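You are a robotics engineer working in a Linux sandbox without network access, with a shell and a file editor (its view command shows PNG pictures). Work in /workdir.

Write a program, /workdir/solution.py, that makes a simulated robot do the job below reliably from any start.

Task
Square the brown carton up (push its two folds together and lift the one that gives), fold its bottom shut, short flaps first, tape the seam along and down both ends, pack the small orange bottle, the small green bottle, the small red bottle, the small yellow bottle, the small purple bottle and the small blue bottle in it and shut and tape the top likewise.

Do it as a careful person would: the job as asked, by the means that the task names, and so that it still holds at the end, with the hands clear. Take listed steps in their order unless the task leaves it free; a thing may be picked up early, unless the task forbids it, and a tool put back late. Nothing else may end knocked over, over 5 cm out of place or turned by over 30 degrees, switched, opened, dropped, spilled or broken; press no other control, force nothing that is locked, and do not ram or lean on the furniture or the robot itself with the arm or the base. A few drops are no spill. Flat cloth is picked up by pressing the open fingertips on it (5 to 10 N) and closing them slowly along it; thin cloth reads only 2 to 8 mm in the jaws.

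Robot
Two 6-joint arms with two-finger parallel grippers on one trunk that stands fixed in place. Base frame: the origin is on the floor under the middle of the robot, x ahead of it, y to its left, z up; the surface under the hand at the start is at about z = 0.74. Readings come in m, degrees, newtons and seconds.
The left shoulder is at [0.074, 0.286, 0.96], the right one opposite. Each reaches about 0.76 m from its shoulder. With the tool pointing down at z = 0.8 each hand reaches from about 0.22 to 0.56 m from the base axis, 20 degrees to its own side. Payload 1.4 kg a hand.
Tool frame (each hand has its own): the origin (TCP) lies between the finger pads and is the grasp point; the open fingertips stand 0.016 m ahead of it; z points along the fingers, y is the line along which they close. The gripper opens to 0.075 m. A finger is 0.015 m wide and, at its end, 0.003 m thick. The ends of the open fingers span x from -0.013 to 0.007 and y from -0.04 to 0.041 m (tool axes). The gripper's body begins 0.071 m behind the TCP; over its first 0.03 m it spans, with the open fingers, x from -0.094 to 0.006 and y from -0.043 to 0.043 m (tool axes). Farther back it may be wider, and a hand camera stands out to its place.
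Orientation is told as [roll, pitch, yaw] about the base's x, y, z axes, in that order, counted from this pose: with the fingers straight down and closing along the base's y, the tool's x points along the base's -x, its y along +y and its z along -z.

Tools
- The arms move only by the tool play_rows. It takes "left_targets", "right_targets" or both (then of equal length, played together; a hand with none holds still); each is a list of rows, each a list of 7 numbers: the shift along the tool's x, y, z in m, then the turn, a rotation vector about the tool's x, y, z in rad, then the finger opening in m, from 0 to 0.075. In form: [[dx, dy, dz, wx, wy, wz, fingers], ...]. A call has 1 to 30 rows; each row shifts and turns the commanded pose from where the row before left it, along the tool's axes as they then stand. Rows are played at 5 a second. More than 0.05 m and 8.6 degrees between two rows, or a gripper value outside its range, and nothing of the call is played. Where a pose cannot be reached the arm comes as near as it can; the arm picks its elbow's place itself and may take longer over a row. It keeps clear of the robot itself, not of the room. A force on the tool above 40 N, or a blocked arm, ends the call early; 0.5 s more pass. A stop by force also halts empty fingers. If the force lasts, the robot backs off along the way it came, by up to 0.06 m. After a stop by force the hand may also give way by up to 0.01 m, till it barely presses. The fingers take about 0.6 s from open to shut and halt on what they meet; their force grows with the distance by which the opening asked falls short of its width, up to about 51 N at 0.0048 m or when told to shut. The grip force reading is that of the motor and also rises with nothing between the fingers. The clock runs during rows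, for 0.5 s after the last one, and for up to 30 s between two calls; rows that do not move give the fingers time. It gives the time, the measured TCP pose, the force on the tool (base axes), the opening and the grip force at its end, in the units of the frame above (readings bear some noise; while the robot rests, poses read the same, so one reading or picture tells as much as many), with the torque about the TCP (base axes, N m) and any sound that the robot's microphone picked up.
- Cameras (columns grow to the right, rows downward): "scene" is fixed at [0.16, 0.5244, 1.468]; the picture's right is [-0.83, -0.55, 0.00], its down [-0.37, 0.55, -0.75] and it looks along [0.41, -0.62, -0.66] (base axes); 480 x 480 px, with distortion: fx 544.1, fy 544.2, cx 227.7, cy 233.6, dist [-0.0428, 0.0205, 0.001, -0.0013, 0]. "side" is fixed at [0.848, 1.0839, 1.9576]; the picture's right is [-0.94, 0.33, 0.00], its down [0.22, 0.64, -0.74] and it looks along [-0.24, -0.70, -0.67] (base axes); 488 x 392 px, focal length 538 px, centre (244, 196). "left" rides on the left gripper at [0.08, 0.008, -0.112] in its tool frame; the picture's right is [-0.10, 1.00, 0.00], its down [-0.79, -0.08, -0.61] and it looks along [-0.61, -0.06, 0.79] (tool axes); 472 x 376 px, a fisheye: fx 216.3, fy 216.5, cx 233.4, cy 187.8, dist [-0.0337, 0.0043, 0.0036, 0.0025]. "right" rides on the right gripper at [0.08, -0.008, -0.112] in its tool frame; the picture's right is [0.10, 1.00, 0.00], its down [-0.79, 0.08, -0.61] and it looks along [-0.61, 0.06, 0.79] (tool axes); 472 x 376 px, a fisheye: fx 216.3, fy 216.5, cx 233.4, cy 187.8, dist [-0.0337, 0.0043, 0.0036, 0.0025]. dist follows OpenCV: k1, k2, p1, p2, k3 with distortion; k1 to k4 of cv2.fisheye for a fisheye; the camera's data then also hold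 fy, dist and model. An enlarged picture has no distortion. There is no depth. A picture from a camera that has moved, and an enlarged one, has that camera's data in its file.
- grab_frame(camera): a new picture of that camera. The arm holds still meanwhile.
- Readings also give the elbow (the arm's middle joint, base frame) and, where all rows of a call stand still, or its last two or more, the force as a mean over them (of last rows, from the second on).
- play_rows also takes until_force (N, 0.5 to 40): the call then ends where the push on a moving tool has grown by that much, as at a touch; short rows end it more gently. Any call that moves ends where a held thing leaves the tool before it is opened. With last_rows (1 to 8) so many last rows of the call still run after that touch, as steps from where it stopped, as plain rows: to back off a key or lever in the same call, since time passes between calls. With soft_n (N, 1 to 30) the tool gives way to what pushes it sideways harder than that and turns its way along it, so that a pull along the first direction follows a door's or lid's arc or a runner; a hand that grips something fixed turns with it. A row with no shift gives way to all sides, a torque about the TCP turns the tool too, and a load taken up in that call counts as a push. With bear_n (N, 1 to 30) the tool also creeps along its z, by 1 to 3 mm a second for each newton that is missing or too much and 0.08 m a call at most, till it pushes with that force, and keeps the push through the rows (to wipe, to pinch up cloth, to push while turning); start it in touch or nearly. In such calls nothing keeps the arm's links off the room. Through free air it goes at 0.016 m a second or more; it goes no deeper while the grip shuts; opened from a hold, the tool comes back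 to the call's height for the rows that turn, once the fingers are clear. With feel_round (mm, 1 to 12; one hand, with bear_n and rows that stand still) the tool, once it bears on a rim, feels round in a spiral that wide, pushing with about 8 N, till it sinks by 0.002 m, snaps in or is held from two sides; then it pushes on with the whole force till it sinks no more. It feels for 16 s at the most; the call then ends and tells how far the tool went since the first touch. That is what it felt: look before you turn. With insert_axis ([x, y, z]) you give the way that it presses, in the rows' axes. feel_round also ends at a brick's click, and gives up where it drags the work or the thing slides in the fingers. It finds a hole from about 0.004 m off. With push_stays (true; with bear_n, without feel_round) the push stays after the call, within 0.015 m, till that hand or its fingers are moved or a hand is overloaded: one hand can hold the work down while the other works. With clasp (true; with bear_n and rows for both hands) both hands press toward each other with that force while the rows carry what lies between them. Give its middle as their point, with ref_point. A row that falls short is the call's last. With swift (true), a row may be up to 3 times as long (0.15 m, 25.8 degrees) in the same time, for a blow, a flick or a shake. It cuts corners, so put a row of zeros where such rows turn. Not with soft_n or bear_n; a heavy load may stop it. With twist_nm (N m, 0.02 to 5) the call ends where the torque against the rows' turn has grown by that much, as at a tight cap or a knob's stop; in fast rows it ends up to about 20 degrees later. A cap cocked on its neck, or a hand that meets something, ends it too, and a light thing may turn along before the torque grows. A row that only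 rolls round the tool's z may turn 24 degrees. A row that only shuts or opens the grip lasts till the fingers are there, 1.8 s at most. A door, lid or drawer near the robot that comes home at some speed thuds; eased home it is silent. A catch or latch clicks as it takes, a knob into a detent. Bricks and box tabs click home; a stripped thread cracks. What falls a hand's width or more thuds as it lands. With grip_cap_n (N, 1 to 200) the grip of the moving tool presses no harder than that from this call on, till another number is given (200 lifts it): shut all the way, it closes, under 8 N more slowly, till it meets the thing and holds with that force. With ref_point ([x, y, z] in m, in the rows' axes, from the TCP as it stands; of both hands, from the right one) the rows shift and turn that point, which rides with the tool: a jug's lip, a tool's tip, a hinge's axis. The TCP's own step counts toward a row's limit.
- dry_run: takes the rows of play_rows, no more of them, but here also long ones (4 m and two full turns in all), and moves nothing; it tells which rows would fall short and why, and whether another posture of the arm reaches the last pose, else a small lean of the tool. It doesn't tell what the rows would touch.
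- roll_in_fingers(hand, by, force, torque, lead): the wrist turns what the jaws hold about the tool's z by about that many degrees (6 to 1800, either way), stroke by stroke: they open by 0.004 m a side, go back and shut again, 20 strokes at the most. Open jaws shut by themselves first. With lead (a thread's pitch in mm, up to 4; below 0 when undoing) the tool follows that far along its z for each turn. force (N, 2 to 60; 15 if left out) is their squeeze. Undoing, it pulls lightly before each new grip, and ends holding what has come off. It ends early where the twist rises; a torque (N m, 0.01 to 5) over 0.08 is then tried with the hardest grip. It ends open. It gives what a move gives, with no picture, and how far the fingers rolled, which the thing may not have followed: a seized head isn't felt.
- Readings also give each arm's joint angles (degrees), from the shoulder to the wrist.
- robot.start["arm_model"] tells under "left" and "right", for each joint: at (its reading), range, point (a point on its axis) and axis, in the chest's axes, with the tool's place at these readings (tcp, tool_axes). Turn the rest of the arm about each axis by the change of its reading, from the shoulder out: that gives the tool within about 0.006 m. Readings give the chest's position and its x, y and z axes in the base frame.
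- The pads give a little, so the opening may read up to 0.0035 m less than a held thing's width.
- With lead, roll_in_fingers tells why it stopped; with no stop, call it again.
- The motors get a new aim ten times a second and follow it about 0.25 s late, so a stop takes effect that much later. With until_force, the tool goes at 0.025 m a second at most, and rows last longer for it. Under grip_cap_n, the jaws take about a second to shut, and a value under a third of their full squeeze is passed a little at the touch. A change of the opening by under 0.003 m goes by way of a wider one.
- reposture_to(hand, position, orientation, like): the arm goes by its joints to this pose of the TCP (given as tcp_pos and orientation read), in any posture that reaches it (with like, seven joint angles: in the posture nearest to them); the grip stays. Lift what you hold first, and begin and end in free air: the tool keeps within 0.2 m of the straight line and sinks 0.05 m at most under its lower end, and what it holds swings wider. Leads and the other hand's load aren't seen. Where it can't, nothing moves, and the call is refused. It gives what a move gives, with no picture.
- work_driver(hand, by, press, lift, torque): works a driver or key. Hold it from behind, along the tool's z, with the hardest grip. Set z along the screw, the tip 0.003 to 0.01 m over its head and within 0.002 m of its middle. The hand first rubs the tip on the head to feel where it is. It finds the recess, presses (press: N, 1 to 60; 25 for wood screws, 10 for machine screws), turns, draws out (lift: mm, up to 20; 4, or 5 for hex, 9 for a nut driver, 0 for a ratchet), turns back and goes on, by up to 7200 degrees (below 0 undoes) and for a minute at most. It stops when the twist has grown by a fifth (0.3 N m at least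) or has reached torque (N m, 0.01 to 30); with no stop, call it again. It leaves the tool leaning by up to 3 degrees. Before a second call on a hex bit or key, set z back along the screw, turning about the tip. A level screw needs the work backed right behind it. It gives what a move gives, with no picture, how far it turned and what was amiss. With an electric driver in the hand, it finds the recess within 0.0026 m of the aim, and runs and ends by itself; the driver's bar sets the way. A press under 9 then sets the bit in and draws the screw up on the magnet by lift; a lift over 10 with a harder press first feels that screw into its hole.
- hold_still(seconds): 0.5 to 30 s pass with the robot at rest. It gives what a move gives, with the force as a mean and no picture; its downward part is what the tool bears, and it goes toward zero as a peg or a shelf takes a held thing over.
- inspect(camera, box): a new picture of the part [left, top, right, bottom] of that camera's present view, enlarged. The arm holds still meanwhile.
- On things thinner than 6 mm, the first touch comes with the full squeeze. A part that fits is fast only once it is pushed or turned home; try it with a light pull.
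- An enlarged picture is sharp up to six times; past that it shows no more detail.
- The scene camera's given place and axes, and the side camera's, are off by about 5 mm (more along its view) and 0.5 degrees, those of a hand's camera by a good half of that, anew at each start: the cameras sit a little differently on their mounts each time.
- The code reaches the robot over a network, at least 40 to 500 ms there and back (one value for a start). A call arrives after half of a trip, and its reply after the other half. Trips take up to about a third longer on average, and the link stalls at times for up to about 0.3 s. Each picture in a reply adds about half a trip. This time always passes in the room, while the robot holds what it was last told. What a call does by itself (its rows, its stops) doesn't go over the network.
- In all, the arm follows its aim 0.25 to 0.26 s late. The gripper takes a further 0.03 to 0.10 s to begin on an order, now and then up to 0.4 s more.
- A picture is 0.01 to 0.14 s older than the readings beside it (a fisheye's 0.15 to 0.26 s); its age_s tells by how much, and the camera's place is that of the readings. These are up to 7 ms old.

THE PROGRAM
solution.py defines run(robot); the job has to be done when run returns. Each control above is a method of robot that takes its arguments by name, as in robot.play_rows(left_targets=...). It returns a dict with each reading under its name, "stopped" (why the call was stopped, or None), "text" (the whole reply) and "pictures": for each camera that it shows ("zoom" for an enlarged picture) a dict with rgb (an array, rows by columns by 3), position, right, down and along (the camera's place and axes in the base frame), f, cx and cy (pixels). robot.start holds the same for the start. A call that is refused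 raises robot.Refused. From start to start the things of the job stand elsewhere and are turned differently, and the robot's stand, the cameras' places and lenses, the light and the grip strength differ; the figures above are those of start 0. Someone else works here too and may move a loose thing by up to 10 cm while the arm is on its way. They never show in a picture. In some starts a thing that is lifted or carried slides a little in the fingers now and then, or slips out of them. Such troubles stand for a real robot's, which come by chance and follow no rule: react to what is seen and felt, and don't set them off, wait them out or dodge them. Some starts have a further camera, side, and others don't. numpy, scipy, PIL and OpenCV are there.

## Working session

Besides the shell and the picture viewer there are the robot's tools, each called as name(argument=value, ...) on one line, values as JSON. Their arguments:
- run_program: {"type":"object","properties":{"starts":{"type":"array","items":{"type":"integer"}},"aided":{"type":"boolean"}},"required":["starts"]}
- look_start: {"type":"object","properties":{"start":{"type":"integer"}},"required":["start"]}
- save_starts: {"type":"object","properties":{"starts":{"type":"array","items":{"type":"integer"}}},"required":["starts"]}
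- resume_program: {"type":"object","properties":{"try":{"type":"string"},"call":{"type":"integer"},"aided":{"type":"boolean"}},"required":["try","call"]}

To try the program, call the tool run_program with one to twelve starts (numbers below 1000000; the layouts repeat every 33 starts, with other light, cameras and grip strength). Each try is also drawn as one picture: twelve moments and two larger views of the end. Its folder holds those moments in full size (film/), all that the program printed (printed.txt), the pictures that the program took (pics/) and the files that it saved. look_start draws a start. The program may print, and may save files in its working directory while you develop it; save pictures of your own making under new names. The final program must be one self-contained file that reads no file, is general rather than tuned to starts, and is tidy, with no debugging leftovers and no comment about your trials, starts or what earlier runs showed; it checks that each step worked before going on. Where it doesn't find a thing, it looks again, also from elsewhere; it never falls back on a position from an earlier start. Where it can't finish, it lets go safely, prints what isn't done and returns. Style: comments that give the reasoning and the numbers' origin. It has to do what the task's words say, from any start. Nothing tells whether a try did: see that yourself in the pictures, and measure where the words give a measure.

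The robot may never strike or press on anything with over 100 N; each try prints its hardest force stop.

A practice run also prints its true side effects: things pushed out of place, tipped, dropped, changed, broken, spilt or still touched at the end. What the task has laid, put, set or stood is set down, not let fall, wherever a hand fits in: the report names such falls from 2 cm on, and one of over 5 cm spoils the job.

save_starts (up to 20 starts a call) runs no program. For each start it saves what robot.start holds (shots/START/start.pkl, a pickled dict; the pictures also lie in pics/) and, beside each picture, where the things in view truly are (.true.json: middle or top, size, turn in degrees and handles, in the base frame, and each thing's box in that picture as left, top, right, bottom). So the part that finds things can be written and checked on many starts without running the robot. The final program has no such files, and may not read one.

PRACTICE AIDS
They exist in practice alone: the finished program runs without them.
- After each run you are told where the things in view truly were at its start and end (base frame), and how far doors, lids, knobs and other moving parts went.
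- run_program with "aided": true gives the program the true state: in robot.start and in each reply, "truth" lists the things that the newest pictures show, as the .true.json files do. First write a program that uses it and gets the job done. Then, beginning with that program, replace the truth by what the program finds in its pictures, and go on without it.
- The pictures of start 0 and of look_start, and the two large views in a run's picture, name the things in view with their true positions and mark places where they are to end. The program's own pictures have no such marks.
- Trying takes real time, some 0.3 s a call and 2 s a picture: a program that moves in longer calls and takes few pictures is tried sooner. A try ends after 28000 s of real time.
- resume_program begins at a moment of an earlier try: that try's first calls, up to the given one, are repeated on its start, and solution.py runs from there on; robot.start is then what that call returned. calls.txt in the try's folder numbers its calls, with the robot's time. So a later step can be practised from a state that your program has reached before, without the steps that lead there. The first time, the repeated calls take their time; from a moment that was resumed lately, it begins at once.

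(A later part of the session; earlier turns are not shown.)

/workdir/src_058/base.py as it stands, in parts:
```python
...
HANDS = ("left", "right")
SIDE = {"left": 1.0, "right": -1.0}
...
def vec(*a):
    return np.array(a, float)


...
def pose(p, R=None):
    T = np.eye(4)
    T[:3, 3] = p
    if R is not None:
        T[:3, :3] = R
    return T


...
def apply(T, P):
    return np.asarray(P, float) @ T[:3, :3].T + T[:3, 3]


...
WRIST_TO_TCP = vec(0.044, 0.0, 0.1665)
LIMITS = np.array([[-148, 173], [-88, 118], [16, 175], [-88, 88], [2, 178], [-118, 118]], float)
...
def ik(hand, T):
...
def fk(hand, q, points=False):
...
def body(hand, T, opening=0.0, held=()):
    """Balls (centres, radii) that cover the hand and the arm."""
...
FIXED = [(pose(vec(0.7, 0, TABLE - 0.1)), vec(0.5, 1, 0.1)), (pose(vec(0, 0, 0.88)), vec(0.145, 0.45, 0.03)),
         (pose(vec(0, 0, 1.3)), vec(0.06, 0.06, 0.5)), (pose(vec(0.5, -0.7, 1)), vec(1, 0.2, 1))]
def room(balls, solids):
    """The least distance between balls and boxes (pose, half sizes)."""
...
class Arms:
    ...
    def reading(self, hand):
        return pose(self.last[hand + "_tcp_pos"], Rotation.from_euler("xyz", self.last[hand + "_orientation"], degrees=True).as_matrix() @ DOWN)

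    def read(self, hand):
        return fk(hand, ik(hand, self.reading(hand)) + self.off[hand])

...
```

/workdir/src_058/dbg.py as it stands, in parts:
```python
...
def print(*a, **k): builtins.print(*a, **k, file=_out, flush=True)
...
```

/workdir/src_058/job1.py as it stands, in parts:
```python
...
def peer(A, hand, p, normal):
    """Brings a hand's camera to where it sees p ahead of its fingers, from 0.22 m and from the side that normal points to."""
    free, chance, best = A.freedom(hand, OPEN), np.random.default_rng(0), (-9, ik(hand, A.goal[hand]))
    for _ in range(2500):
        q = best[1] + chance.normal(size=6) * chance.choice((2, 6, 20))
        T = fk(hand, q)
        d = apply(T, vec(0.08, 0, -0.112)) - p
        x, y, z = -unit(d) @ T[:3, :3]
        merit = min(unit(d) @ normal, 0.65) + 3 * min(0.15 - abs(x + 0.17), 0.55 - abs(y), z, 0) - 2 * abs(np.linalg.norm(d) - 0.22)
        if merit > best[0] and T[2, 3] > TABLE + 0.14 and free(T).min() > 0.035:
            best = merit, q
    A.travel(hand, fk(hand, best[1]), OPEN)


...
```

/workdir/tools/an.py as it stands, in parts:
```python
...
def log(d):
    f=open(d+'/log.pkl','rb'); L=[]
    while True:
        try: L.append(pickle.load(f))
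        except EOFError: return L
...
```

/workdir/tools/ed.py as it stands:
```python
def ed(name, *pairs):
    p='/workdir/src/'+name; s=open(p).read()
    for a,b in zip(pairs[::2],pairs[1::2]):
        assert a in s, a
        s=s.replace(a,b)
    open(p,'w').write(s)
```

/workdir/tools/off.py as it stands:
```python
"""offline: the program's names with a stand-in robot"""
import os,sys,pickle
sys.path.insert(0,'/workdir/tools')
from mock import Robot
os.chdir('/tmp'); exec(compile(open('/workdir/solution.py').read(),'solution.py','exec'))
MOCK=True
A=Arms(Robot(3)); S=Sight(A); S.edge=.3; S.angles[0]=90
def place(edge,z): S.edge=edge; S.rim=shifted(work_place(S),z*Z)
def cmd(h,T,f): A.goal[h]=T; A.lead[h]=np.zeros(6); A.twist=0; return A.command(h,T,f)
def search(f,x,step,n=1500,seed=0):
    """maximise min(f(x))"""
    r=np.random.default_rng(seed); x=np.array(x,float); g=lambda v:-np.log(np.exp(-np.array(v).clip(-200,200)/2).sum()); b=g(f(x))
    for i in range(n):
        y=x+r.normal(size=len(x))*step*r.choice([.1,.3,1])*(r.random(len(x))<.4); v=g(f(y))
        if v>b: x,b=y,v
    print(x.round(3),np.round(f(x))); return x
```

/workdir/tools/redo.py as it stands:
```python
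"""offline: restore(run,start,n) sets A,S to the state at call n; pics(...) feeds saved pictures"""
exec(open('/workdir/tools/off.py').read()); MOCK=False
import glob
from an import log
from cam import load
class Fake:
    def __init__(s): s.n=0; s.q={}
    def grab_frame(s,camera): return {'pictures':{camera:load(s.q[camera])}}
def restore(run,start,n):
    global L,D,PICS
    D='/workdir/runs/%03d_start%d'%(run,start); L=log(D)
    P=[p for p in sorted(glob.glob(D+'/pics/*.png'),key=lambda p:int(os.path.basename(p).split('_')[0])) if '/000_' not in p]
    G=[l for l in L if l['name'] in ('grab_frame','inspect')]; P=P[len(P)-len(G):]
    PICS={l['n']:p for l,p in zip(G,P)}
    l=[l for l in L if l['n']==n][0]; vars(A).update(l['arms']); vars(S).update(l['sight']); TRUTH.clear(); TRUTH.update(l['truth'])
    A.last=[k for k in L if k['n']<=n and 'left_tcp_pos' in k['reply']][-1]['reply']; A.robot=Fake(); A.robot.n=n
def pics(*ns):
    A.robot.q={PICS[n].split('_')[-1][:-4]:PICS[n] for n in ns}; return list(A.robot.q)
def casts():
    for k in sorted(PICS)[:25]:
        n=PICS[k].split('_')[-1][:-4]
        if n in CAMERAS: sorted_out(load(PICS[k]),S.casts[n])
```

```bash
cd /workdir; cat src/base.py
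```

```text
import contextlib
import re

import cv2
import numpy as np
from scipy.optimize import linear_sum_assignment
from scipy.spatial.transform import Rotation

TABLE = 0.74
HANDS = ("left", "right")
SIDE = {"left": 1.0, "right": -1.0}
OPEN = 0.075
X, Y, Z = np.eye(3)
DOWN = np.diag([-1.0, 1.0, -1.0])


def vec(*a):
    return np.array(a, float)


def unit(v):
    v = np.asarray(v, float)
    return v / np.linalg.norm(v)


def rot(axis, deg):
    return Rotation.from_rotvec(unit(axis) * np.radians(deg)).as_matrix()


def pose(p, R=None):
    T = np.eye(4)
    T[:3, 3] = p
    if R is not None:
        T[:3, :3] = R
    return T


def inv(T):
    return pose(-T[:3, :3].T @ T[:3, 3], T[:3, :3].T)


def apply(T, P):
    return np.asarray(P, float) @ T[:3, :3].T + T[:3, 3]


def shifted(T, d):
    return pose(T[:3, 3] + d, T[:3, :3])


def turned(T, point, axis, deg):
    R = rot(axis, deg)
    return pose(point + R @ (T[:3, 3] - point), R @ T[:3, :3])


def axes(z, x=None, y=None):
    z = unit(z)
    if y is None:
        y = unit(np.cross(z, x))
        return np.column_stack([np.cross(y, z), y, z])
    x = unit(np.cross(y, z))
    return np.column_stack([x, np.cross(z, x), z])


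def rotvec(R):
    return Rotation.from_matrix(R).as_rotvec()


def blend(A, B, s):
    w = rotvec(A[:3, :3].T @ B[:3, :3])
    return pose((1 - s) * A[:3, 3] + s * B[:3, 3], A[:3, :3] @ Rotation.from_rotvec(s * w).as_matrix())


def gap(A, B):
    return np.linalg.norm(A[:3, 3] - B[:3, 3]), np.degrees(np.linalg.norm(rotvec(A[:3, :3].T @ B[:3, :3])))


def wrap(deg):
    return (deg + 180.0) % 360.0 - 180.0


def level(v):
    return v * vec(1, 1, 0)


def yaw_of(T):
    return atan2d(T[1, 0], T[0, 0])


def cosd(a):
    return np.cos(np.radians(a))


def sind(a):
    return np.sin(np.radians(a))


def atan2d(a, b):
    return np.degrees(np.arctan2(a, b))


# Arm lengths, from the joint points in robot.start["arm_model"].
UPPER, FORE, WRIST, FORE_BEND = 0.264, 0.2523, 0.074, 13.76
WRIST_TO_TCP = vec(0.044, 0.0, 0.1665)
LIMITS = np.array([[-148, 173], [-88, 118], [16, 175], [-88, 88], [2, 178], [-118, 118]], float)
TIP = vec(0.0, 0.0, 0.016)


def ik(hand, T):
    s = SIDE[hand]
    R = T[:3, :3]
    w = T[:3, 3] - R @ WRIST_TO_TCP - vec(0.06, 0.3 * s, 0.96)
    az = atan2d(w[1], w[0])
    out, nrm = vec(cosd(az), sind(az), 0), vec(-sind(az), cosd(az), 0)
    z = R[:, 2]
    elev = atan2d(z[2], z @ out)
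    if elev > 90:
        elev -= 360
    side = np.degrees(np.arcsin(np.clip(z @ nrm, -1, 1)))
    r, h = w @ out - 0.02 - WRIST * cosd(elev), w[2] - WRIST * sind(elev)
    c = (r * r + h * h - UPPER ** 2 - FORE ** 2) / (2 * UPPER * FORE)
    bend = np.degrees(np.arccos(np.clip(c, -1, 1)))
    up = atan2d(h, r) + atan2d(FORE * sind(bend), UPPER + FORE * cosd(bend))
    j2, j3 = 90 - up, bend + FORE_BEND
    x0 = sind(elev) * out - cosd(elev) * Z
    roll = atan2d(np.cross(x0, R[:, 0]) @ z, x0 @ R[:, 0])
    return vec(-s * az, j2, j3 - 300 * max(c - 1, 0), 90 - j2 - j3 - elev, 90 + s * side, -s * roll)


def fk(hand, q, points=False):
    s = SIDE[hand]
    az = -s * q[0]
    out, nrm = vec(cosd(az), sind(az), 0), vec(-sind(az), cosd(az), 0)
    def way(e):
        return cosd(e) * out + sind(e) * Z
    elev = 90 - q[1] - q[2] - q[3]
    sh = vec(0.06, 0.3 * s, 0.96) + 0.02 * out
    el = sh + UPPER * way(90 - q[1])
    wr = el + FORE * way(90 + FORE_BEND - q[1] - q[2])
    w = wr + WRIST * way(elev)
    side = s * (q[4] - 90)
    z = cosd(side) * way(elev) + sind(side) * nrm
    x0 = way(elev - 90)
    x = cosd(q[5]) * x0 - s * sind(q[5]) * np.cross(z, x0)
    R = np.column_stack([x, np.cross(z, x), z])
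    T = pose(w + R @ WRIST_TO_TCP, R)
    return (T, np.array([sh, el, wr, w])) if points else T


def margin(hand, T):
    """How many degrees the joints are from their limits. A wrist near the shoulder's axis counts as a limit too."""
    q, aside = ik(hand, T), np.hypot(*(apply(T, -WRIST_TO_TCP)[:2] - (0.06, 0.3 * SIDE[hand])))
    bend = q[2] - LIMITS[2, 0]
    return min((q - LIMITS[:, 0]).min(), (LIMITS[:, 1] - q).min(), 400 * (aside - 0.12), max(bend, 0) ** 2 / 45)


# A finger as balls (x, z, radius): its straight front edge, and its back, which stops a flap along a slope of 47 degrees.
FINGER_BALLS = [(0.0, 0.012, 0.004), (-0.002, -0.012, 0.007), (-0.005, -0.036, 0.011), (-0.008, -0.06, 0.014),
                (-0.019, -0.008, 0.007), (-0.033, -0.023, 0.009), (-0.047, -0.038, 0.011), (-0.062, -0.056, 0.013)]


def gripper(hand, opening):
    """Balls (x, y, z, radius) that cover the fingers, their racks, the motor and the camera, in the tool's axes."""
    balls = [(x, s * (opening / 2 + 0.7 * r), z, r) for x, z, r in FINGER_BALLS for s in (-1, 1)]
    balls += [(x, s * (0.045 - opening / 4), -0.085, 0.016) for x in (-0.01, -0.044, -0.078) for s in (-1, 1)]
    balls += [(-0.044, 0, z, 0.031) for z in (-0.11, -0.14, -0.17)]
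    return balls + [(0.02, 0, -0.122, 0.008), (0.05, 0, -0.122, 0.008), (0.08, 0.008 * SIDE[hand], -0.112, 0.018)]


def body(hand, T, opening=0.0, held=()):
    """Balls (centres, radii) that cover the hand and the arm."""
    balls = np.array([*gripper(hand, opening), *held])
    shoulder, elbow, wrist, centre = fk(hand, ik(hand, T), True)[1]
    across = unit(np.cross(shoulder - vec(0.06, 0.3 * SIDE[hand], 0.96), Z))
    knee = elbow + 0.06 * rot(across, 90 - FORE_BEND) @ unit(wrist - elbow)
    motor = centre + 0.066 * np.cross(across, unit(centre - wrist))
    arm = np.vstack([np.linspace(wrist, motor, 3)[1:], np.linspace(wrist, knee, 6), np.linspace(elbow, shoulder, 5)[:3]])
    return np.vstack([apply(T, balls[:, :3]), arm]), np.r_[balls[:, 3], 0.036, 0.036, np.linspace(0.036, 0.07, 6), np.full(3, 0.06)]


def tool(back, left, yaw):
    """The tool's axes when it is turned by yaw and its wrist then leans back (to the robot) and to the left."""
    return Rotation.from_rotvec(np.radians([-left, -back, 0])).as_matrix() @ rot(Z, yaw) @ DOWN


def bearing(hand, p):
    return atan2d(p[1] - 0.3 * SIDE[hand], p[0] - 0.06)


def reaching(hand, p, lean, turn=0.0):
    """The tool's axes when it leans from p toward its own shoulder, which gives it the longest reach."""
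    return rot(Z, bearing(hand, p) + turn) @ tool(lean, 0, 0)


# The table, the plate that the arms stand on, the mast between them, and the side on which the table stands against a wall.
FIXED = [(pose(vec(0.7, 0, TABLE - 0.1)), vec(0.5, 1, 0.1)), (pose(vec(0, 0, 0.88)), vec(0.145, 0.45, 0.03)),
         (pose(vec(0, 0, 1.3)), vec(0.06, 0.06, 0.5)), (pose(vec(0.5, -0.7, 1)), vec(1, 0.2, 1))]


def room(balls, solids):
    """The least distance between balls and boxes (pose, half sizes)."""
    least = 1.0
    for T, half in solids:
        d = np.abs(apply(inv(T), balls[0])) - half
        least = min(least, (np.linalg.norm(np.maximum(d, 0), axis=1) + np.minimum(d.max(1), 0) - balls[1]).min())
    return least


def apart(a, b):
    return (np.linalg.norm(a[0][:, None] - b[0], axis=2) - a[1][:, None] - b[1]).min()


def at(p, R, ref=TIP):
    """The tool pose that has the tool's point ref at p."""
    return pose(np.asarray(p, float) - R @ ref, R)


def project(cam, P):
    d = np.asarray(P, float) - cam["position"]
    x, y, z = d @ cam["right"], d @ cam["down"], d @ cam["along"]
    if cam.get("model") == "fisheye":
        r = np.maximum(np.hypot(x, y), 1e-9)
        t, k = np.arctan2(r, z), cam["dist"]
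        s = t * (1 + k[0] * t ** 2 + k[1] * t ** 4 + k[2] * t ** 6 + k[3] * t ** 8) / r
        a, b = x * s, y * s
    else:
        z = np.maximum(z, 1e-3)
        a, b = x / z, y / z
        if cam.get("model") == "radial":
            k1, k2, p1, p2, k3 = cam["dist"]
            r2 = a * a + b * b
            s = 1 + k1 * r2 + k2 * r2 ** 2 + k3 * r2 ** 3
            a, b = a * s + 2 * p1 * a * b + p2 * (r2 + 2 * a * a), b * s + p1 * (r2 + 2 * b * b) + 2 * p2 * a * b
    return np.stack([cam["f"] * a + cam["cx"], cam.get("fy", cam["f"]) * b + cam["cy"]], -1)


# Joint stiffness (N m / rad) and the lag that friction causes (degrees), from command against reading.
STIFF = vec(80, 80, 80, 10, 10, 10)
LAG = vec(0.37, 1.05, 0.95, 1.15, 0.9, 0.7)
CREEP = vec(6, 10, 8, 3, 4, 2.5)
STRIDE = vec(4.5, 4, 5, 7, 7, 7.5)
NONE = np.zeros(3)


def jacobian(hand, q, ref=TIP):
    T, (shoulder, elbow, wrist, centre) = fk(hand, q, True)
    s, p = SIDE[hand], apply(T, ref)
    across = vec(sind(s * q[0]), cosd(q[0]), 0)
    turns = np.array([-s * Z, across, across, across, s * np.cross(unit(centre - wrist), across), -s * T[:3, 2]])
    return np.cross(turns, p - np.array([vec(0.06, 0.3 * s, 0), shoulder, elbow, wrist, centre, centre])).T


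class Trouble(Exception):
    """A step did not work."""


class Arms:
    def __init__(self, robot):
        self.robot = robot
        self.last = robot.start if "left_tcp_pos" in robot.start else robot.hold_still(seconds=0.5)
        self.cmd, self.goal, self.push, self.lead, self.trim = {}, {}, {}, {}, {}
        self.grip = {h: OPEN if self.width(h) > 0.07 else 0.0 for h in HANDS}
        self.things, self.heard, self.stale, self.rests = list, "", set(), {}
        self.sag = {h: np.zeros(6) for h in HANDS}
        self.off = {h: np.zeros(6) for h in HANDS}
        self.load = {h: (0.0, NONE) for h in HANDS}
        self.point = {h: TIP for h in HANDS}
        self.held = {h: np.zeros((0, 4)) for h in HANDS}
        self.rebase(*HANDS)

    def rebase(self, *hands):
        for h in hands:
            self.cmd[h], self.goal[h] = self.reading(h), self.read(h)
            self.push[h], self.trim[h], self.lead[h] = NONE, NONE, np.zeros(6)
        self.stale.update(hands)

    def anchor(self, hand):
        """Rows are steps from the commanded pose, which is not told, and which a stop changes. This sets it to where the hand is."""
        self.stale.discard(hand)
        here, (position, orientation, joints) = self.reading(hand), (self.last[hand + k] for k in ("_tcp_pos", "_orientation", "_joint angles"))
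        with contextlib.suppress(self.robot.Refused):
            self.last, self.cmd[hand] = self.robot.reposture_to(hand=hand, position=position, orientation=orientation, like=joints), here
            print("   anchored", hand, self.robot.n, np.round(gap(here, self.reading(hand)), 3), self.last["stopped"])  # DBG

    def reading(self, hand):
        return pose(self.last[hand + "_tcp_pos"], Rotation.from_euler("xyz", self.last[hand + "_orientation"], degrees=True).as_matrix() @ DOWN)

    def read(self, hand):
        return fk(hand, ik(hand, self.reading(hand)) + self.off[hand])

    def correct(self, hand, off):
        """Takes a new estimate of how far the joints truly are from their readings; the arm stays where it is."""
        self.goal[hand] = fk(hand, ik(hand, self.goal[hand]) + off - self.off[hand])
        self.off[hand] = off

    def tip(self, hand):
        return apply(self.read(hand), self.point[hand])

    def miss(self, hand):
        return apply(self.goal[hand], self.point[hand]) - self.tip(hand)

    def width(self, hand):
        return self.last[hand + "_grip_width"]

    def force(self, hand):
        return np.array(self.last.get(hand + "_mean force", self.last[hand + "_ft_force"]))

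    def command(self, hand, T, push, most=17.0):
        q = ik(hand, T)
        step = q - ik(hand, self.goal[hand])
        if np.abs(step).max() > 1e-6:
            self.lead[hand] = np.clip(step / 0.2 * CREEP, -LAG, LAG)
        self.goal[hand], self.push[hand] = T, push
        weight, middle = self.load[hand]
        torque = jacobian(hand, q, self.point[hand]).T @ push + jacobian(hand, q, middle)[2] * weight
        aim, ahead = ik(hand, shifted(T, self.trim[hand])) - self.off[hand], self.lead[hand] + self.sag[hand] + np.degrees(torque / STIFF)
        # A tool that stays 20 degrees behind its command is taken for blocked.
        twist = gap(fk(hand, aim), fk(hand, aim + ahead))[1]
        self.twist = max(getattr(self, "twist", 0), twist)  # DBG
        return fk(hand, np.clip(aim + ahead * most / max(twist, most), *LIMITS.T))

    def parted(self, aims, least):
        """The aims, moved till they have the least gaps to the other arm and to the robot's body, and the gaps that they have."""
        for _ in range(4):
            balls = {h: body(h, aims.get(h, self.cmd[h]), self.grip[h]) for h in HANDS}
            gaps, moves = np.ones(2), {h: NONE for h in aims}
            for h in aims:
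                P, radii = balls[h]
                stand = np.vstack([P.clip(T[:3, 3] - half, T[:3, 3] + half) for T, half in FIXED[1:3]]), 0.0
                for k, (Q, others) in enumerate((balls[HANDS[h == "left"]], stand)):
                    d = np.linalg.norm(P[:, None] - Q, axis=2) - radii[:, None] - others
                    i, j = np.unravel_index(d.argmin(), d.shape)
                    gaps[k] = min(gaps[k], d[i, j])
                    moves[h] = moves[h] + unit(P[i] - Q[j] + 1e-6) * max(least[k] - d[i, j], 0) / (1 if k else len(aims))
            if (gaps > least - 0.001).all():
                break
            self.parting = np.maximum(getattr(self, "parting", 0), least - gaps)  # DBG
            aims = {h: shifted(T, moves[h]) for h, T in aims.items()}
        return aims, gaps

    def rows(self, steps, least):
        """The rows for as many steps as fit into one call, the commands at their end, the step of each row, and the least gaps."""
        rows, cmd, owners, nearest = {h + "_targets": [] for h in steps[0][0]}, dict(self.cmd), [], 1.0
        for i, (aims, openings) in enumerate(steps):
            aims, gaps = self.parted(aims, least)
            parts = 1 + int(max((gap(cmd[h], aims[h]) / vec(0.049, 8.5)).max() for h in aims))
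            if parts + len(owners) > 30:
                break
            owners, nearest = owners + [i] * parts, np.minimum(nearest, gaps)
            for h in aims:
                for T in [blend(cmd[h], aims[h], (k + 1) / parts) for k in range(parts)]:
                    D, cmd[h] = inv(cmd[h]) @ T, T
                    rows[h + "_targets"].append([float(a) for a in (*D[:3, 3], *rotvec(D[:3, :3]), openings[h])])
        return rows, cmd, owners, nearest

    def eased(self, hand, path):
        """Draws a long last row out, so that the arm does not swing past its end and stick there."""
        before, (T, opening, push) = path[-2][0] if len(path) > 1 else self.goal[hand], path[-1]
        step = np.abs(ik(hand, T) - ik(hand, before)).max()
        shares = (0.5, 0.78, 0.92, 1) if step > 2.5 else (0.55, 0.85, 1) if step > 0.8 else (1,)
        return path[:-1] + [(blend(before, T, s), opening, push) for s in shares]

    def play(self, paths, twist=17.0):
        """paths: {hand: [(pose, opening, push), ...]}, one entry a row."""
        paths, steps, done, least = {h: self.eased(h, p) for h, p in paths.items()}, [], 0, vec(-0.008, 0.002)
        for h, p in paths.items():  # DBG
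            T = min((r[0] for r in p), key=lambda T: margin(h, T))  # DBG
            if margin(h, T) < -1: print("   limit", h, ik(h, T).round())  # DBG
        for i in range(max(map(len, paths.values()))):
            row = {h: path[min(i, len(path) - 1)] for h, path in paths.items()}
            self.grip.update({h: opening for h, (_, opening, _) in row.items()})
            steps.append(({h: self.command(h, T, push, twist) for h, (T, _, push) in row.items()}, dict(self.grip)))
        if self.twist > 17: print('   twist', self.robot.n + 1, round(self.twist)); self.twist = 0  # DBG
        while done < len(steps):
            rows, cmd, owners, nearest = self.rows(steps[done:], least)
            # The robot keeps the commanded poses clear of itself, though a hand that presses never gets to its own.
            answer = self.robot.dry_run(**rows)["text"] if nearest.min() < 0.05 else ""
            met = np.array(["other arm" in answer, "robot's body" in answer]) & (least < 0.05)
            if met.any():
                least = np.where(met, np.maximum(least, nearest) + 0.006, least)
                continue
            if np.any(getattr(self, 'parting', 0)): print('   parted', self.robot.n + 1, np.round(self.parting * 1000), np.round(least * 1000)); self.parting = 0  # DBG
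            self.last, self.cmd = self.robot.play_rows(**rows), cmd
            self.heard += "".join(re.findall(r"\brip\b|\bsnap\b", " ".join(re.findall("heard.*", self.last["text"]))))
            stop = self.last["stopped"]
            if stop or "out of reach" in self.last["text"]: print("!!", self.robot.n, (stop or "")[:120], [l[:6] + l[50:] for l in self.last["text"].split("\n") if "reach" in l], nearest)  # DBG
            if stop or "out of reach" in self.last["text"]:
                self.stale.update(HANDS)
            if stop:
                # A stop takes the push off both hands. One that presses may be taken for blocked, and then goes on more gently.
                row = re.search(r"row (\d+).*blocked", stop)
                if row and twist > 13 and any(self.push[h].any() for h in paths):
                    self.cmd, done = {h: self.reading(h) for h in HANDS}, done + owners[int(row.group(1)) - 1]
                    later = {h: paths.get(h, [])[done:] or [(self.goal[h], self.grip[h], self.push[h])] for h in HANDS}
                    return self.play({h: [(*p[0][:2], s * p[0][2]) for s in (0.4, 0.7)] + p for h, p in later.items()}, twist - 2)
                self.rebase(*HANDS)
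                raise Trouble(stop.split("): ")[-1].split(";")[0])
            if any(float(m) > 0.015 or float(deg) > 8 for m, deg in re.findall(r"short by ([\d.]+) m and ([\d.]+)", self.last["text"])):
                pushes = dict(self.push)
                self.rebase(*paths)
                self.cmd.update({h: self.command(h, self.goal[h], pushes[h]) for h in paths})
                raise Trouble("a pose was out of reach")
            done += owners[-1] + 1

    def path(self, hand, goals=None, grip=None, push=NONE, speed=0.15, spin=40.0):
        T, poses, F = self.goal[hand], [], pose(self.point[hand])
        for G in [T] if goals is None else [goals] if isinstance(goals, np.ndarray) else goals:
            d, a = gap(T, G)
            n = 1 + int(max(d / (0.2 * speed), a / (0.2 * spin), 0 if poses else np.linalg.norm(push - self.push[hand]) / 3))
            poses += [blend(T @ F, G @ F, (i + 1) / n) @ inv(F) for i in range(n)]
            T = G
        pushes = np.linspace(self.push[hand], push, len(poses) + 1)[1:]
        return [(T, self.grip[hand] if grip is None else grip, f) for T, f in zip(poses, pushes)]

    def freedom(self, hand, opening):
        """A function that tells how far a pose is from the things, from the other arm and from the joints' limits."""
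        other = HANDS[hand == "left"]
        # A hand that presses is commanded well beyond its true place, and the robot guards the commanded place too.
        arm = [np.concatenate(both) for both in zip(*(body(other, T[other], self.grip[other], self.held[other]) for T in (self.goal, self.cmd)))]
        things = self.things()

        def free(T):
            balls = body(hand, T, opening, self.held[hand])
            return vec(room(balls, things), room(balls, FIXED), apart(balls, arm) - 0.01, margin(hand, T) / 250)

        return free

    def travel(self, hand, G, grip=None):
        """Goes to G through free air, by a short detour that keeps clear of the things and the other arm."""
        if hand in self.stale:
            self.anchor(hand)
        S, self.trim[hand] = self.goal[hand], NONE
        self.grip[hand] = min(self.grip[hand], OPEN if grip is None else grip)
        free = self.freedom(hand, self.grip[hand])
        ends, chance = [(T, free(T) - 0.003) for T in (S, G)], np.random.default_rng(0)
        first, last = ik(hand, S), ik(hand, G)

        def way(via):
            stops = [first, *via, last]
            return [fk(hand, q) for a, b in zip(stops, stops[1:]) for q in np.linspace(a, b, int(1.99 + np.abs((a - b) / STRIDE).max()))[1:]] or [G]

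        def cost(via, bound):
            length, lack = np.linalg.norm(np.diff([first, *via, last], axis=0) / STRIDE, axis=1).sum(), 0.0
            for T in sorted(way(via), key=lambda T: chance.random()):
                # Close to the two ends no more room is asked for than they have themselves.
                lack = max(lack, (np.min([f + 0.25 * gap(T, E)[0] for E, f in ends], axis=0).clip(max=0.025) - free(T)).max())
                if length + 5000 * lack > bound:
                    break
            return length + 5000 * lack, lack, via

        def exits(T):
            ways = [ik(hand, shifted(T, d)) for d in (NONE, -0.06 * T[:3, 2], 0.06 * Z, 0.13 * Z, 0.1 * Z - 0.06 * T[:3, 2])]
            return [(q, q - vec(outward, 0, 0, 0, 0, 0)) for outward in (0, 25, 50) for q in ways]

        best = (1e9,)
        for via in [p + q[::-1] for p in exits(S) for q in exits(G)]:
            best = min(best, cost(np.array(via), best[0]), key=lambda c: c[0])
        for n in range(600):
            if best[1] < n * 1e-5:
                break
            best = min(best, cost(best[2] + chance.normal(size=6) * STRIDE * chance.choice((0.5, 1.5, 4)) * chance.choice(2, (4, 1)), best[0]), key=lambda c: c[0])
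        if best[1] > 0.004: print("   tight travel", hand, round(best[1] * 1000), [(f * 1000).round() for _, f in ends])  # DBG
        rows = [(T, self.grip[hand], NONE) for T in way(best[2])]
        self.play({hand: rows if grip is None else self.eased(hand, rows) + [(G, grip, NONE)]})
        self.learn(hand)

    def move(self, hand, goals=None, **how):
        return self.play({hand: self.path(hand, goals, **how)})

    def both(self, left, right, pushes=(NONE, NONE), grips=(None, None), **how):
        return self.play({h: self.path(h, G, g, f, **how) for h, G, g, f in zip(HANDS, (left, right), grips, pushes)})

    def follow(self, paths, *steered, normal=NONE):
        """Plays the paths, then adds to the steered hands' aim what they have stayed short of it, except along normal."""
        self.play(paths)
        for h in steered:
            trim = self.trim[h] + 0.7 * self.miss(h)
            self.trim[h] = np.clip(trim - (trim @ normal) * normal, -0.025, 0.025)

    def fingers(self, hand, opening):
        self.play({hand: [(self.goal[hand], opening, self.push[hand])]})
        return self.width(hand)

    def ease_off(self, *hands):
        """Takes the push off where the hand is: a fingertip that is lifted while it still sticks drags the carton along."""
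        for h in hands:
            self.goal[h], self.trim[h] = shifted(self.goal[h], -self.miss(h)), NONE
        self.play({h: self.path(h) for h in hands})

    def carry(self, hand, balls=np.zeros((0, 4)), point=TIP, weight=0.0, middle=NONE):
        """Notes what the hand holds (nothing, if nothing is given), in the tool's axes."""
        self.held[hand], self.point[hand], self.load[hand] = balls, point, (weight, middle)

    def learn(self, hand):
        """After a move through free air: what the joints have stayed off their goal is their sag in this posture."""
        e = ik(hand, self.goal[hand]) - ik(hand, self.read(hand))
        self.sag[hand] = np.clip(self.sag[hand] + 0.7 * e, -3, 3)
        return e

    def settle(self, hand, within=0.002):
        for _ in range(3):
            e = self.learn(hand)
            if np.linalg.norm(self.miss(hand)) < within:
                return
            self.lead[hand] = np.where(np.abs(e) > 0.15 * vec(1, 1, 1, 2, 2, 4), np.sign(e) * LAG, 0.5 * self.lead[hand])
            self.fingers(hand, self.grip[hand])
```

```bash
cd /workdir; grep -n -B6 -A3 "robot's body" runs/058_start6/out.txt | cut -c1-230 | head -30; grep -h -A1 'tight travel' runs/058_*/out.txt | grep -A1 'travel [a-z]* [12][0-9]' | cut -c1-150
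```

```text
192-  look#429 sr q0.94 K(0.421 0.022 0.868; -157) 90 2 1 2 -0 90 90 90 90 err(7 14 2; 2) [ 1.4 -0.2 -0.6 -3.1 -2.4 -2.4]
193-  spot#430 scene g(14 12; 1.01) r(11 19; 1.02) p(13 15; 1.03) b(11 19; 0.99) y(12 16; 1.00) o(11 13; 0.96)
194-  spot#431 right g(19 10; 0.99) o(15 9; 1.00) p(15 14; 0.98)
195-   parted 436 [ 0. 18.] [-8. 34.]
196-  spot#437 right g(17 14; 1.00) o(14 11; 1.00) y(47 22; 0.93)
197-   parted 440 [ 0. 23.] [-8.  8.]
198:!! 440  ["right arm can: row 1 (row 1: the arm would meet the robot's body; short by 0.034 m and 3.0 degrees)"] [0.459 0.008]
199-Trouble: a pose was out of reach.
200-end #440 | l e(3 -1 3; -0 -1 1) F(0.3 -0.2 -0.8) w74.8 | r e(-0 -0 -0; 0 0 0) F(0.4 0.1 0.4) w70.0 | C [0.392, 0.061, 0.804] y21 t90 W89 lB90
201-   parted 450 [ 0. 18.] [-8. 56.]
   tight travel left 16 [array([84., 25., 98., 79.]), array([30., -3., 32., 71.])]
   parted 281 [ 0. 11.] [-8.  2.]
--
   tight travel left 21 [array([61., 25., 54., 62.]), array([30., -5., 25., 71.])]
   parted 341 [0. 4.] [-8.  2.]
--
   tight travel left 10 [array([30.,  4., 41., 43.]), array([54., 20., 48., 75.])]
put #818 | l e(-0 -0 0; 0 0 0) F(0.3 -0.2 0.8) w59.7 | C [0.393, 0.079, 0.804] y22 t90 bT90 W88 fT90 lT90 rT90
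--
   tight travel left 21 [array([116.,  25., 127.,  70.]), array([30.,  9., 31., 80.])]
   slid [ 0.   0.5 -7. ] [0.  1.  3.5]
--
   tight travel right 25 [array([ 23.,  17., 281., 136.]), array([ 28.,  18., 441., 142.])]
down #84 | r e(-9 0 -1; -0 2 -0) F(1.1 0.6 9.8) w31.5 | C [0.424, 0.072, 0.742] y-60 t0 W2
--
   tight travel left 14 [array([111.,  25., 122.,  75.]), array([30.,  2., 32., 50.])]
   parted 306 [0. 2.] [-8.  2.]
```

```bash
cd /workdir; sed -n 200,225p runs/058_start6/out.txt | cut -c1-200; grep -l 'tight travel right 25' runs/058_*/out.txt;  grep -B8 -A6 'tight travel right 25' runs/058_*/out.txt | cut -c22-220
```

```text
end #440 | l e(3 -1 3; -0 -1 1) F(0.3 -0.2 -0.8) w74.8 | r e(-0 -0 -0; 0 0 0) F(0.4 0.1 0.4) w70.0 | C [0.392, 0.061, 0.804] y21 t90 W89 lB90
   parted 450 [ 0. 18.] [-8. 56.]
   anchored left 451 [0.  0.1] None
   anchored right 453 [0. 0.] None
   refind None 0.92 0.92
  look#455 s q0.92 K(0.421 0.021 0.869; -157) 90 2 1 5 -1 90 90 90 90 err(7 13 2; 2)
  look#460 slr q0.9 K(0.421 0.022 0.869; -157) 90 2 1 2 -2 90 90 90 90 err(7 13 2; 2) [-2.2  1.  -1.   1.8  1.4 -1.5] [ 1.3 -0.3 -0.6 -3.2 -2.  -2.4]
  spot#462 right o(16 10; 1.00) g(19 14; 1.01) p(15 16; 1.01) y(16 14; 0.99) b(12 17; 1.00)
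  look#466 sr q0.92 K(0.421 0.022 0.869; -157) 90 2 1 4 -2 90 90 90 90 err(7 13 2; 2) [ 1.1 -0.3 -0.6 -3.2 -2.2 -2.6]
  spot#467 scene g(15 12; 1.01) r(11 19; 1.02) p(13 16; 1.03) b(11 19; 0.99) y(12 16; 1.00) o(11 13; 0.96)
  spot#468 right g(18 9; 1.00) o(15 8; 1.00) p(16 13; 1.00)
  spot#471 right g(17 12; 1.00) o(15 9; 1.00) y(47 20; 0.92)
gripped orange #479 | r e(-1 0 -2; -0 0 -0) F(-0.6 -0.1 2.5) w31.8 | C [0.392, 0.061, 0.804] y21 t90 bB90 W89 lB90
   stow [-0.053 -0.028  0.   ] 28 [-5. 10.] 90 [-2.5  0. ] 5
!! 482 stopped in row 1 (right hand): the held thing left the tool; the commanded pose is now the measured one [] [0.3309 0.0551]
Trouble: the held thing left the tool.
end #482 | l e(-0 -0 -0; 0 0 0) F(0.3 0.0 1.0) w74.8 | r e(-0 -0 -0; 0 0 0) F(-0.2 -0.2 0.4) w0.0 | C [0.392, 0.061, 0.804] y21 t90 bB90 W89 lB90
   anchored left 491 [0.    0.141] None
   anchored right 493 [0. 0.] None
   refind None 0.93 0.93
  look#495 s q0.93 K(0.421 0.021 0.869; -157) 90 2 1 5 -1 90 90 90 90 err(7 13 2; 2)
  look#500 slr q0.9 K(0.421 0.022 0.869; -157) 90 3 0 3 -4 90 90 90 90 err(7 13 2; 2) [-2.2  1.1 -1.   1.7  1.3 -1.4] [ 1.1 -0.4 -0.7 -3.1 -2.2 -2.6]
  spot#502 right o(16 10; 1.01) g(19 12; 1.01) p(15 15; 1.01) y(17 13; 0.98) b(15 17; 0.99)
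  look#506 sr q0.95 K(0.421 0.022 0.869; -157) 90 3 0 5 -2 90 90 90 90 err(7 13 2; 2) [ 0.9 -0.5 -0.7 -2.9 -2.3 -2.9]
  spot#507 scene g(15 12; 1.01) r(12 19; 1.02) p(13 16; 1.03) b(11 20; 1.00) y(12 15; 1.00) o(12 14; 0.94)
  spot#508 right g(19 8; 1.00) o(14 8; 1.01) p(16 12; 0.99)
runs/058_start27/out.txt
txt-  spot#60 right r(2 6; 1.00) y(-0 8; 1.01) g(-3 4; 1.02) p(-0 5; 1.00)
txt-gripped green #64 | r e(1 -0 1; 0 0 0) F(-1.7 -0.4 1.0) w31.5 | C [0.424, 0.072, 0.742] y-60 t0 W2
txt-   spot [ 0.472 -0.145  0.856] [ 0.573 -0.21   0.74 ] 0.018 [10. 51. 59. 49. 90.  0.]
txt-down #68 | r e(-6 -1 0; -0 1 -0) F(-0.4 -0.6 2.9) w31.5 | C [0.424, 0.072, 0.742] y-60 t0 W2
txt-  spot#72 right y(6 5; 1.00) g(3 4; 1.01) p(2 2; 1.01)
txt-  spot#74 right y(2 9; 1.00) g(-0 8; 1.01) p(1 6; 1.00)
txt-gripped purple #80 | r e(2 1 1; 0 -0 0) F(-1.9 0.4 0.6) w31.5 | C [0.424, 0.072, 0.742] y-60 t0 W2
txt-   spot [ 0.546 -0.12   0.849] [ 0.573 -0.285  0.74 ] 0.017 [ 2. 50. 64. 47. 90.  0.]
txt:   tight travel right 25 [array([ 23.,  17., 281., 136.]), array([ 28.,  18., 441., 142.])]
txt-down #84 | r e(-9 0 -1; -0 2 -0) F(1.1 0.6 9.8) w31.5 | C [0.424, 0.072, 0.742] y-60 t0 W2
txt-  spot#88 right r(7 7; 0.98) y(5 4; 1.00) p(3 4; 1.00) g(3 2; 1.00)
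txt-  look#93 lr q0.96 K(0.398 -0.003 0.745; -60) 2 -0 0 0 0 0 0 -0 0 err(1 4 -0; -0) [-1.   0.4 -0.   0.7  0.3  0.7] [ 0.6  0.1  0.3 -1.1 -0.  -1. ]
txt-dragged #99 | l e(5 10 -2; 1 -1 1) F(-3.7 0.8 3.9) w0.0 | r e(-7 -1 1; -0 1 -0) F(-2.9 -4.3 8.2) w0.0 | C [0.484, 0.12, 0.742] y-88 t0 W2
txt-  look#106 slr q0.96 K(0.427 0.074 0.745; -89) 2 0 0 0 0 0 0 -0 0 err(-1 5 -0; -0) [-0.9  0.7 -0.3  1.1  0.1  0.9] [ 0.5  0.3  0.4 -1.5 -0.1 -1.1]
txt-  look#114 lr q0.92 K(0.427 0.073 0.745; -89) 2 0 -0 0 0 0 0 -0 0 err(-1 3 -0; -0) [-0.9  0.7 -0.2  1.1  0.1  0.8] [ 0.5  0.2  0.3 -1.4 -0.2 -1.2]
```

```bash
cd /workdir/tools; cat > /tmp/t2.py <<'E'
exec(open('/workdir/tools/redo.py').read())
import re
for d in sorted(glob.glob('/workdir/runs/05[678]_start*')):
    L=log(d)
    for i,l in enumerate(L):
        if l['name']=='dry_run' and "robot's body" in l['reply']['text']:
            t=l['reply']['text']
            m=re.search(r"(left|right)[^\n]*?row (\d+): the arm would meet the robot's body; short by ([\d.]+)",t)
            if not m: continue
            h,row=m.group(1),int(m.group(2)); T=l['arms']['cmd'][h]
            for r in l['args'][h+'_targets'][:row]: T=T@pose(r[:3],Rotation.from_rotvec(r[3:6]).as_matrix())
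            P,rad=body(h,T,0.07); g=[room((p[None],r),FIXED[1:3]) for p,r in zip(P,rad)]; k=int(np.argmin(g))
            if g[k]>0.012: builtins.print(d[-12:],l['n'],h,row,m.group(3),ik(h,T).round(),k-len(P),P[k].round(3),round(g[k]*1000), 'wrist',fk(h,ik(h,T),True)[1][2].round(3))
E
python3 /tmp/t2.py | cut -c1-200 | awk 'NR%1==0' | head -50
```

```text
57_start1017 46 right 5 0.007 [-22.  -9. 156.  17.  58. -58.] -12 [ 0.179 -0.416  0.86 ] 16 wrist [ 0.211 -0.36   1.048]
57_start1017 47 right 5 0.005 [-21.  -8. 155.  17.  58. -57.] -12 [ 0.184 -0.416  0.86 ] 21 wrist [ 0.216 -0.36   1.048]
57_start1017 50 right 1 0.011 [-22.  -4. 161.   4.  58. -58.] -12 [ 0.181 -0.417  0.834] 21 wrist [ 0.202 -0.357  1.022]
57_start1017 53 right 1 0.008 [-22.  -3. 162.   3.  58. -57.] -12 [ 0.176 -0.415  0.831] 19 wrist [ 0.2   -0.357  1.019]
57_start1017 54 right 1 0.004 [-22.  -1. 161.   2.  58. -57.] -12 [ 0.181 -0.415  0.827] 25 wrist [ 0.205 -0.357  1.015]
57_start1017 58 right 1 0.017 [-22.  -2. 161.   5.  58. -57.] -12 [ 0.169 -0.41   0.828] 15 wrist [ 0.202 -0.357  1.016]
57_start1017 59 right 1 0.013 [-21.   0. 161.   3.  58. -56.] -12 [ 0.174 -0.41   0.824] 21 wrist [ 0.206 -0.357  1.012]
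57_start1017 60 right 1 0.009 [-21.   2. 160.   1.  58. -55.] -12 [ 0.178 -0.41   0.82 ] 27 wrist [ 0.21  -0.357  1.008]
57_start1017 61 right 1 0.006 [-20.   4. 160.  -1.  58. -55.] -12 [ 0.183 -0.41   0.816] 33 wrist [ 0.215 -0.357  1.004]
57_start1017 64 right 1 0.017 [-20.   0. 162.   1.  59. -55.] -12 [ 0.17  -0.407  0.822] 20 wrist [ 0.203 -0.352  1.008]
57_start1017 65 right 1 0.011 [-20.   3. 162.  -1.  59. -54.] -12 [ 0.174 -0.407  0.817] 26 wrist [ 0.207 -0.352  1.004]
57_start1017 66 right 1 0.007 [-19.   5. 161.  -3.  59. -54.] -12 [ 0.178 -0.407  0.813] 32 wrist [ 0.211 -0.353  0.999]
57_start1017 67 right 1 0.004 [-19.   7. 161.  -5.  59. -53.] -12 [ 0.182 -0.407  0.808] 38 wrist [ 0.214 -0.353  0.995]
57_start1017 68 right 3 0.004 [-17.  10. 162. -10.  60. -51.] -12 [ 0.183 -0.4    0.801] 44 wrist [ 0.213 -0.346  0.987]
/058_start11 490 right 21 0.007 [ -5. -37. 152.  28.  89.  -4.] -12 [ 0.148 -0.324  0.945] 17 wrist [ 0.168 -0.31   1.122]
/058_start11 491 right 21 0.007 [ -5. -37. 152.  28.  89.  -4.] -12 [ 0.148 -0.324  0.945] 17 wrist [ 0.168 -0.31   1.122]
/058_start11 492 right 21 0.005 [ -5. -37. 151.  29.  89.  -4.] -12 [ 0.148 -0.324  0.949] 21 wrist [ 0.168 -0.31   1.126]
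/058_start11 493 right 21 0.005 [ -5. -37. 150.  30.  89.  -4.] -12 [ 0.148 -0.324  0.955] 27 wrist [ 0.169 -0.31   1.132]
/058_start11 494 right 21 0.005 [ -5. -37. 148.  32.  89.  -4.] -12 [ 0.149 -0.324  0.961] 33 wrist [ 0.169 -0.31   1.138]
/058_start11 495 right 21 0.004 [ -5. -38. 147.  33.  89.  -4.] -12 [ 0.149 -0.324  0.967] 39 wrist [ 0.17  -0.31   1.144]
/058_start11 496 right 22 0.005 [ -6. -39. 146.  35.  89.  -3.] -12 [ 0.144 -0.322  0.973] 45 wrist [ 0.164 -0.31   1.151]
/058_start11 499 right 1 0.029 [ -4. -37. 150.  30.  90.  -0.] -12 [ 0.148 -0.315  0.954] 26 wrist [ 0.17  -0.308  1.131]
/058_start11 500 right 1 0.027 [ -3. -36. 149.  30.  90.   0.] -12 [ 0.15  -0.313  0.956] 28 wrist [ 0.173 -0.307  1.133]
s/058_start6 432 right 10 0.004 [  6. -32. 150.  29.  93.   3.] -12 [ 0.152 -0.296  0.948] 20 wrist [ 0.186 -0.288  1.123]
s/058_start6 433 right 10 0.003 [  5. -32. 149.  30.  93.   3.] -12 [ 0.152 -0.296  0.95 ] 22 wrist [ 0.186 -0.288  1.125]
s/058_start6 434 right 10 0.003 [  5. -32. 148.  31.  93.   3.] -12 [ 0.153 -0.296  0.955] 28 wrist [ 0.187 -0.288  1.131]
s/058_start6 447 right 1 0.017 [  5. -34. 146.  34.  92.   3.] -12 [ 0.15  -0.296  0.966] 38 wrist [ 0.182 -0.288  1.141]
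s/058_start6 448 right 1 0.023 [  5. -34. 145.  35.  92.   3.] -12 [ 0.15  -0.296  0.972] 44 wrist [ 0.182 -0.288  1.147]
s/058_start6 449 right 1 0.029 [  5. -34. 144.  37.  92.   3.] -12 [ 0.151 -0.296  0.978] 50 wrist [ 0.183 -0.288  1.153]
```

```bash
cd /workdir/tools; cat > /tmp/t3.py <<'E'
exec(open('/workdir/tools/redo.py').read())
SH=[(pose(vec(0.06,0.3*s,0.95)),vec(0.075,0.06,0.05)) for s in (-1,1)]
for d in sorted(glob.glob('/workdir/runs/058_start*')):
    L=[l for l in log(d) if 'left_tcp_pos' in l['reply']]; out=[]
    for h in HANDS:
        j3=[l['reply'][h+'_joint angles'][3] for l in L]; k=int(np.argmax(j3))
        g=[]
        for l in L:
            A.last=l['reply']; g.append(room(body(h,A.reading(h),0.07),SH))
        m=int(np.argmin(g)); out.append('%s j3 %.0f@%d gap %.0f@%d (%d<25)'%(h[0],j3[k],L[k]['n'],g[m]*1000,L[m]['n'],sum(np.array(g)<0.025)))
    builtins.print(d[-8:],*out)
E
python3 /tmp/t3.py
```

```text
_start11 l j3 166@400 gap -3@307 (175<25) r j3 160@510 gap -9@449 (368<25)
_start13 l j3 165@394 gap -5@69 (172<25) r j3 156@578 gap -10@73 (335<25)
_start14 l j3 168@339 gap -6@61 (184<25) r j3 157@644 gap -7@481 (396<25)
_start18 l j3 166@431 gap 1@116 (184<25) r j3 162@102 gap -12@93 (350<25)
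_start21 l j3 133@430 gap -0@118 (100<25) r j3 153@247 gap -13@115 (179<25)
_start24 l j3 165@527 gap 1@100 (176<25) r j3 157@746 gap -10@100 (391<25)
_start25 l j3 163@1000 gap -7@256 (451<25) r j3 158@741 gap -11@115 (642<25)
_start27 l j3 165@422 gap -12@338 (184<25) r j3 160@644 gap -10@483 (354<25)
_start30 l j3 160@848 gap -2@430 (248<25) r j3 155@716 gap -13@106 (418<25)
_start31 l j3 162@999 gap -9@473 (262<25) r j3 154@873 gap -12@122 (502<25)
8_start4 l j3 168@771 gap -15@764 (230<25) r j3 155@628 gap -12@95 (350<25)
8_start6 l j3 167@398 gap 0@79 (171<25) r j3 153@185 gap -13@452 (398<25)
```

```bash
cd /workdir/tools; python3 - <<'E'
from ed import ed
ed('base.py', '''    """How many degrees the joints are from their limits. A wrist near the shoulder's axis counts as a limit too."""
    q, aside = ik(hand, T), np.hypot(*(apply(T, -WRIST_TO_TCP)[:2] - (0.06, 0.3 * SIDE[hand])))
    bend = q[2] - LIMITS[2, 0]
    return min((q - LIMITS[:, 0]).min(), (LIMITS[:, 1] - q).min(), 400 * (aside - 0.12), max(bend, 0) ** 2 / 45)
''', '''    """How many degrees the joints are from their limits. A wrist or camera near the shoulder's axis counts as a limit too."""
    q, aside = ik(hand, T), np.hypot(*(apply(T, [-WRIST_TO_TCP, EYE])[:, :2] - (0.06, 0.3 * SIDE[hand])).T) - (0.12, 0.1)
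    bend = q[2] - LIMITS[2, 0]
    return min((q - LIMITS[:, 0]).min(), (LIMITS[:, 1] - q).min(), 400 * aside.min(), max(bend, 0) ** 2 / 45)
''', '''TIP = vec(0.0, 0.0, 0.016)
''', '''TIP, EYE = vec(0.0, 0.0, 0.016), vec(0.08, 0.0, -0.112)
''')
ed('job1.py', 'd = apply(T, vec(0.08, 0, -0.112)) - p', 'd = apply(T, EYE) - p')
E
cat > /tmp/t3.py <<'E'
exec(open('/workdir/tools/redo.py').read())
for d in sorted(glob.glob('/workdir/runs/058_start*')):
    L=[l for l in log(d) if 'left_tcp_pos' in l['reply']]; out=[]
    for h in HANDS:
        g=[]
        for l in L:
            A.last=l['reply']; p=apply(A.reading(h),vec(.08,0,-.112)); g.append(np.hypot(p[0]-.06,p[1]-.3*SIDE[h]))
        m=int(np.argmin(g)); out.append('%s gap %.0f@%d (%d<115)'%(h[0],g[m]*1000,L[m]['n'],sum(np.array(g)<0.115)))
    builtins.print(d[-8:],*out)
E
./dev; python3 /tmp/t3.py; ./mm 14 25 | tail -20 | cut -c1-200
```

```text
_start11 l gap 158@168 (0<115) r gap 95@497 (10<115)
_start13 l gap 158@5 (0<115) r gap 130@402 (0<115)
_start14 l gap 159@8 (0<115) r gap 155@6 (0<115)
_start18 l gap 154@213 (0<115) r gap 138@797 (0<115)
_start21 l gap 156@400 (0<115) r gap 155@6 (0<115)
_start24 l gap 158@9 (0<115) r gap 94@44 (9<115)
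_start25 l gap 155@724 (0<115) r gap 153@945 (0<115)
_start27 l gap 159@193 (0<115) r gap 101@456 (5<115)
_start30 l gap 157@241 (0<115) r gap 146@901 (0<115)
_start31 l gap 154@724 (0<115) r gap 155@6 (0<115)
8_start4 l gap 146@187 (0<115) r gap 146@625 (0<115)
8_start6 l gap 147@613 (0<115) r gap 81@452 (16<115)
   stow [0.053 0.028 0.   ] 12 [7.5 0. ] 0 [7.5 0. ] 1
   noted [53. 28. -0.]
   stow [-0.    -0.028  0.   ] 36 [-2.5  0. ] 90 [0. 0.] 9
   noted [  0. -28.  -0.]
   stow [-0.     0.024  0.   ] 28 [7.5 2.5] 90 [7.5 2.5] 6
   noted [ 0. 24. -0.]
   call 622 after fold 93 93 [-60.  36.]: arms, plate, things [  2.  75. 145.]
   parted 624 [2. 0.] [-8.  2.] 5shut fold 93 93 [-60.  36.]
   call 624 after fold 93 93 [-60.  36.]: arms, plate, things [ -9.  75. 178.]
   call 627 after held: arms, plate, things [ 2. 75. 54.]
   tilt 4
   slid [ 23.  -18.5  44. ] [-59.5  -3.5 -88.5]
   twist 641 19 5shut lifted
   twist 642 19 5shut roll [-95.  -0. -60.]
   twist 644 19 5shut roll [-96.  -0. -35.]
   call 647 after roll [-95.  -0.  -8.]: arms, plate, things [  6.  75. 300.]
   call 649 after roll [-95.  -0.  18.]: arms, plate, things [ -1.  75. 300.]
   heard 
0surv(22 12) 1squa(37 10) 1rais(9 34) 2shut(5 5) 3turn(21 19) 4pack(21 8) 5shut(4 11) 6retu(21 17)
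mock 25 ok 1053 s 571 calls, cpu 108
```

```bash
cd /workdir; wc solution.py
```

```text
  2187  15802 113745 solution.py
```

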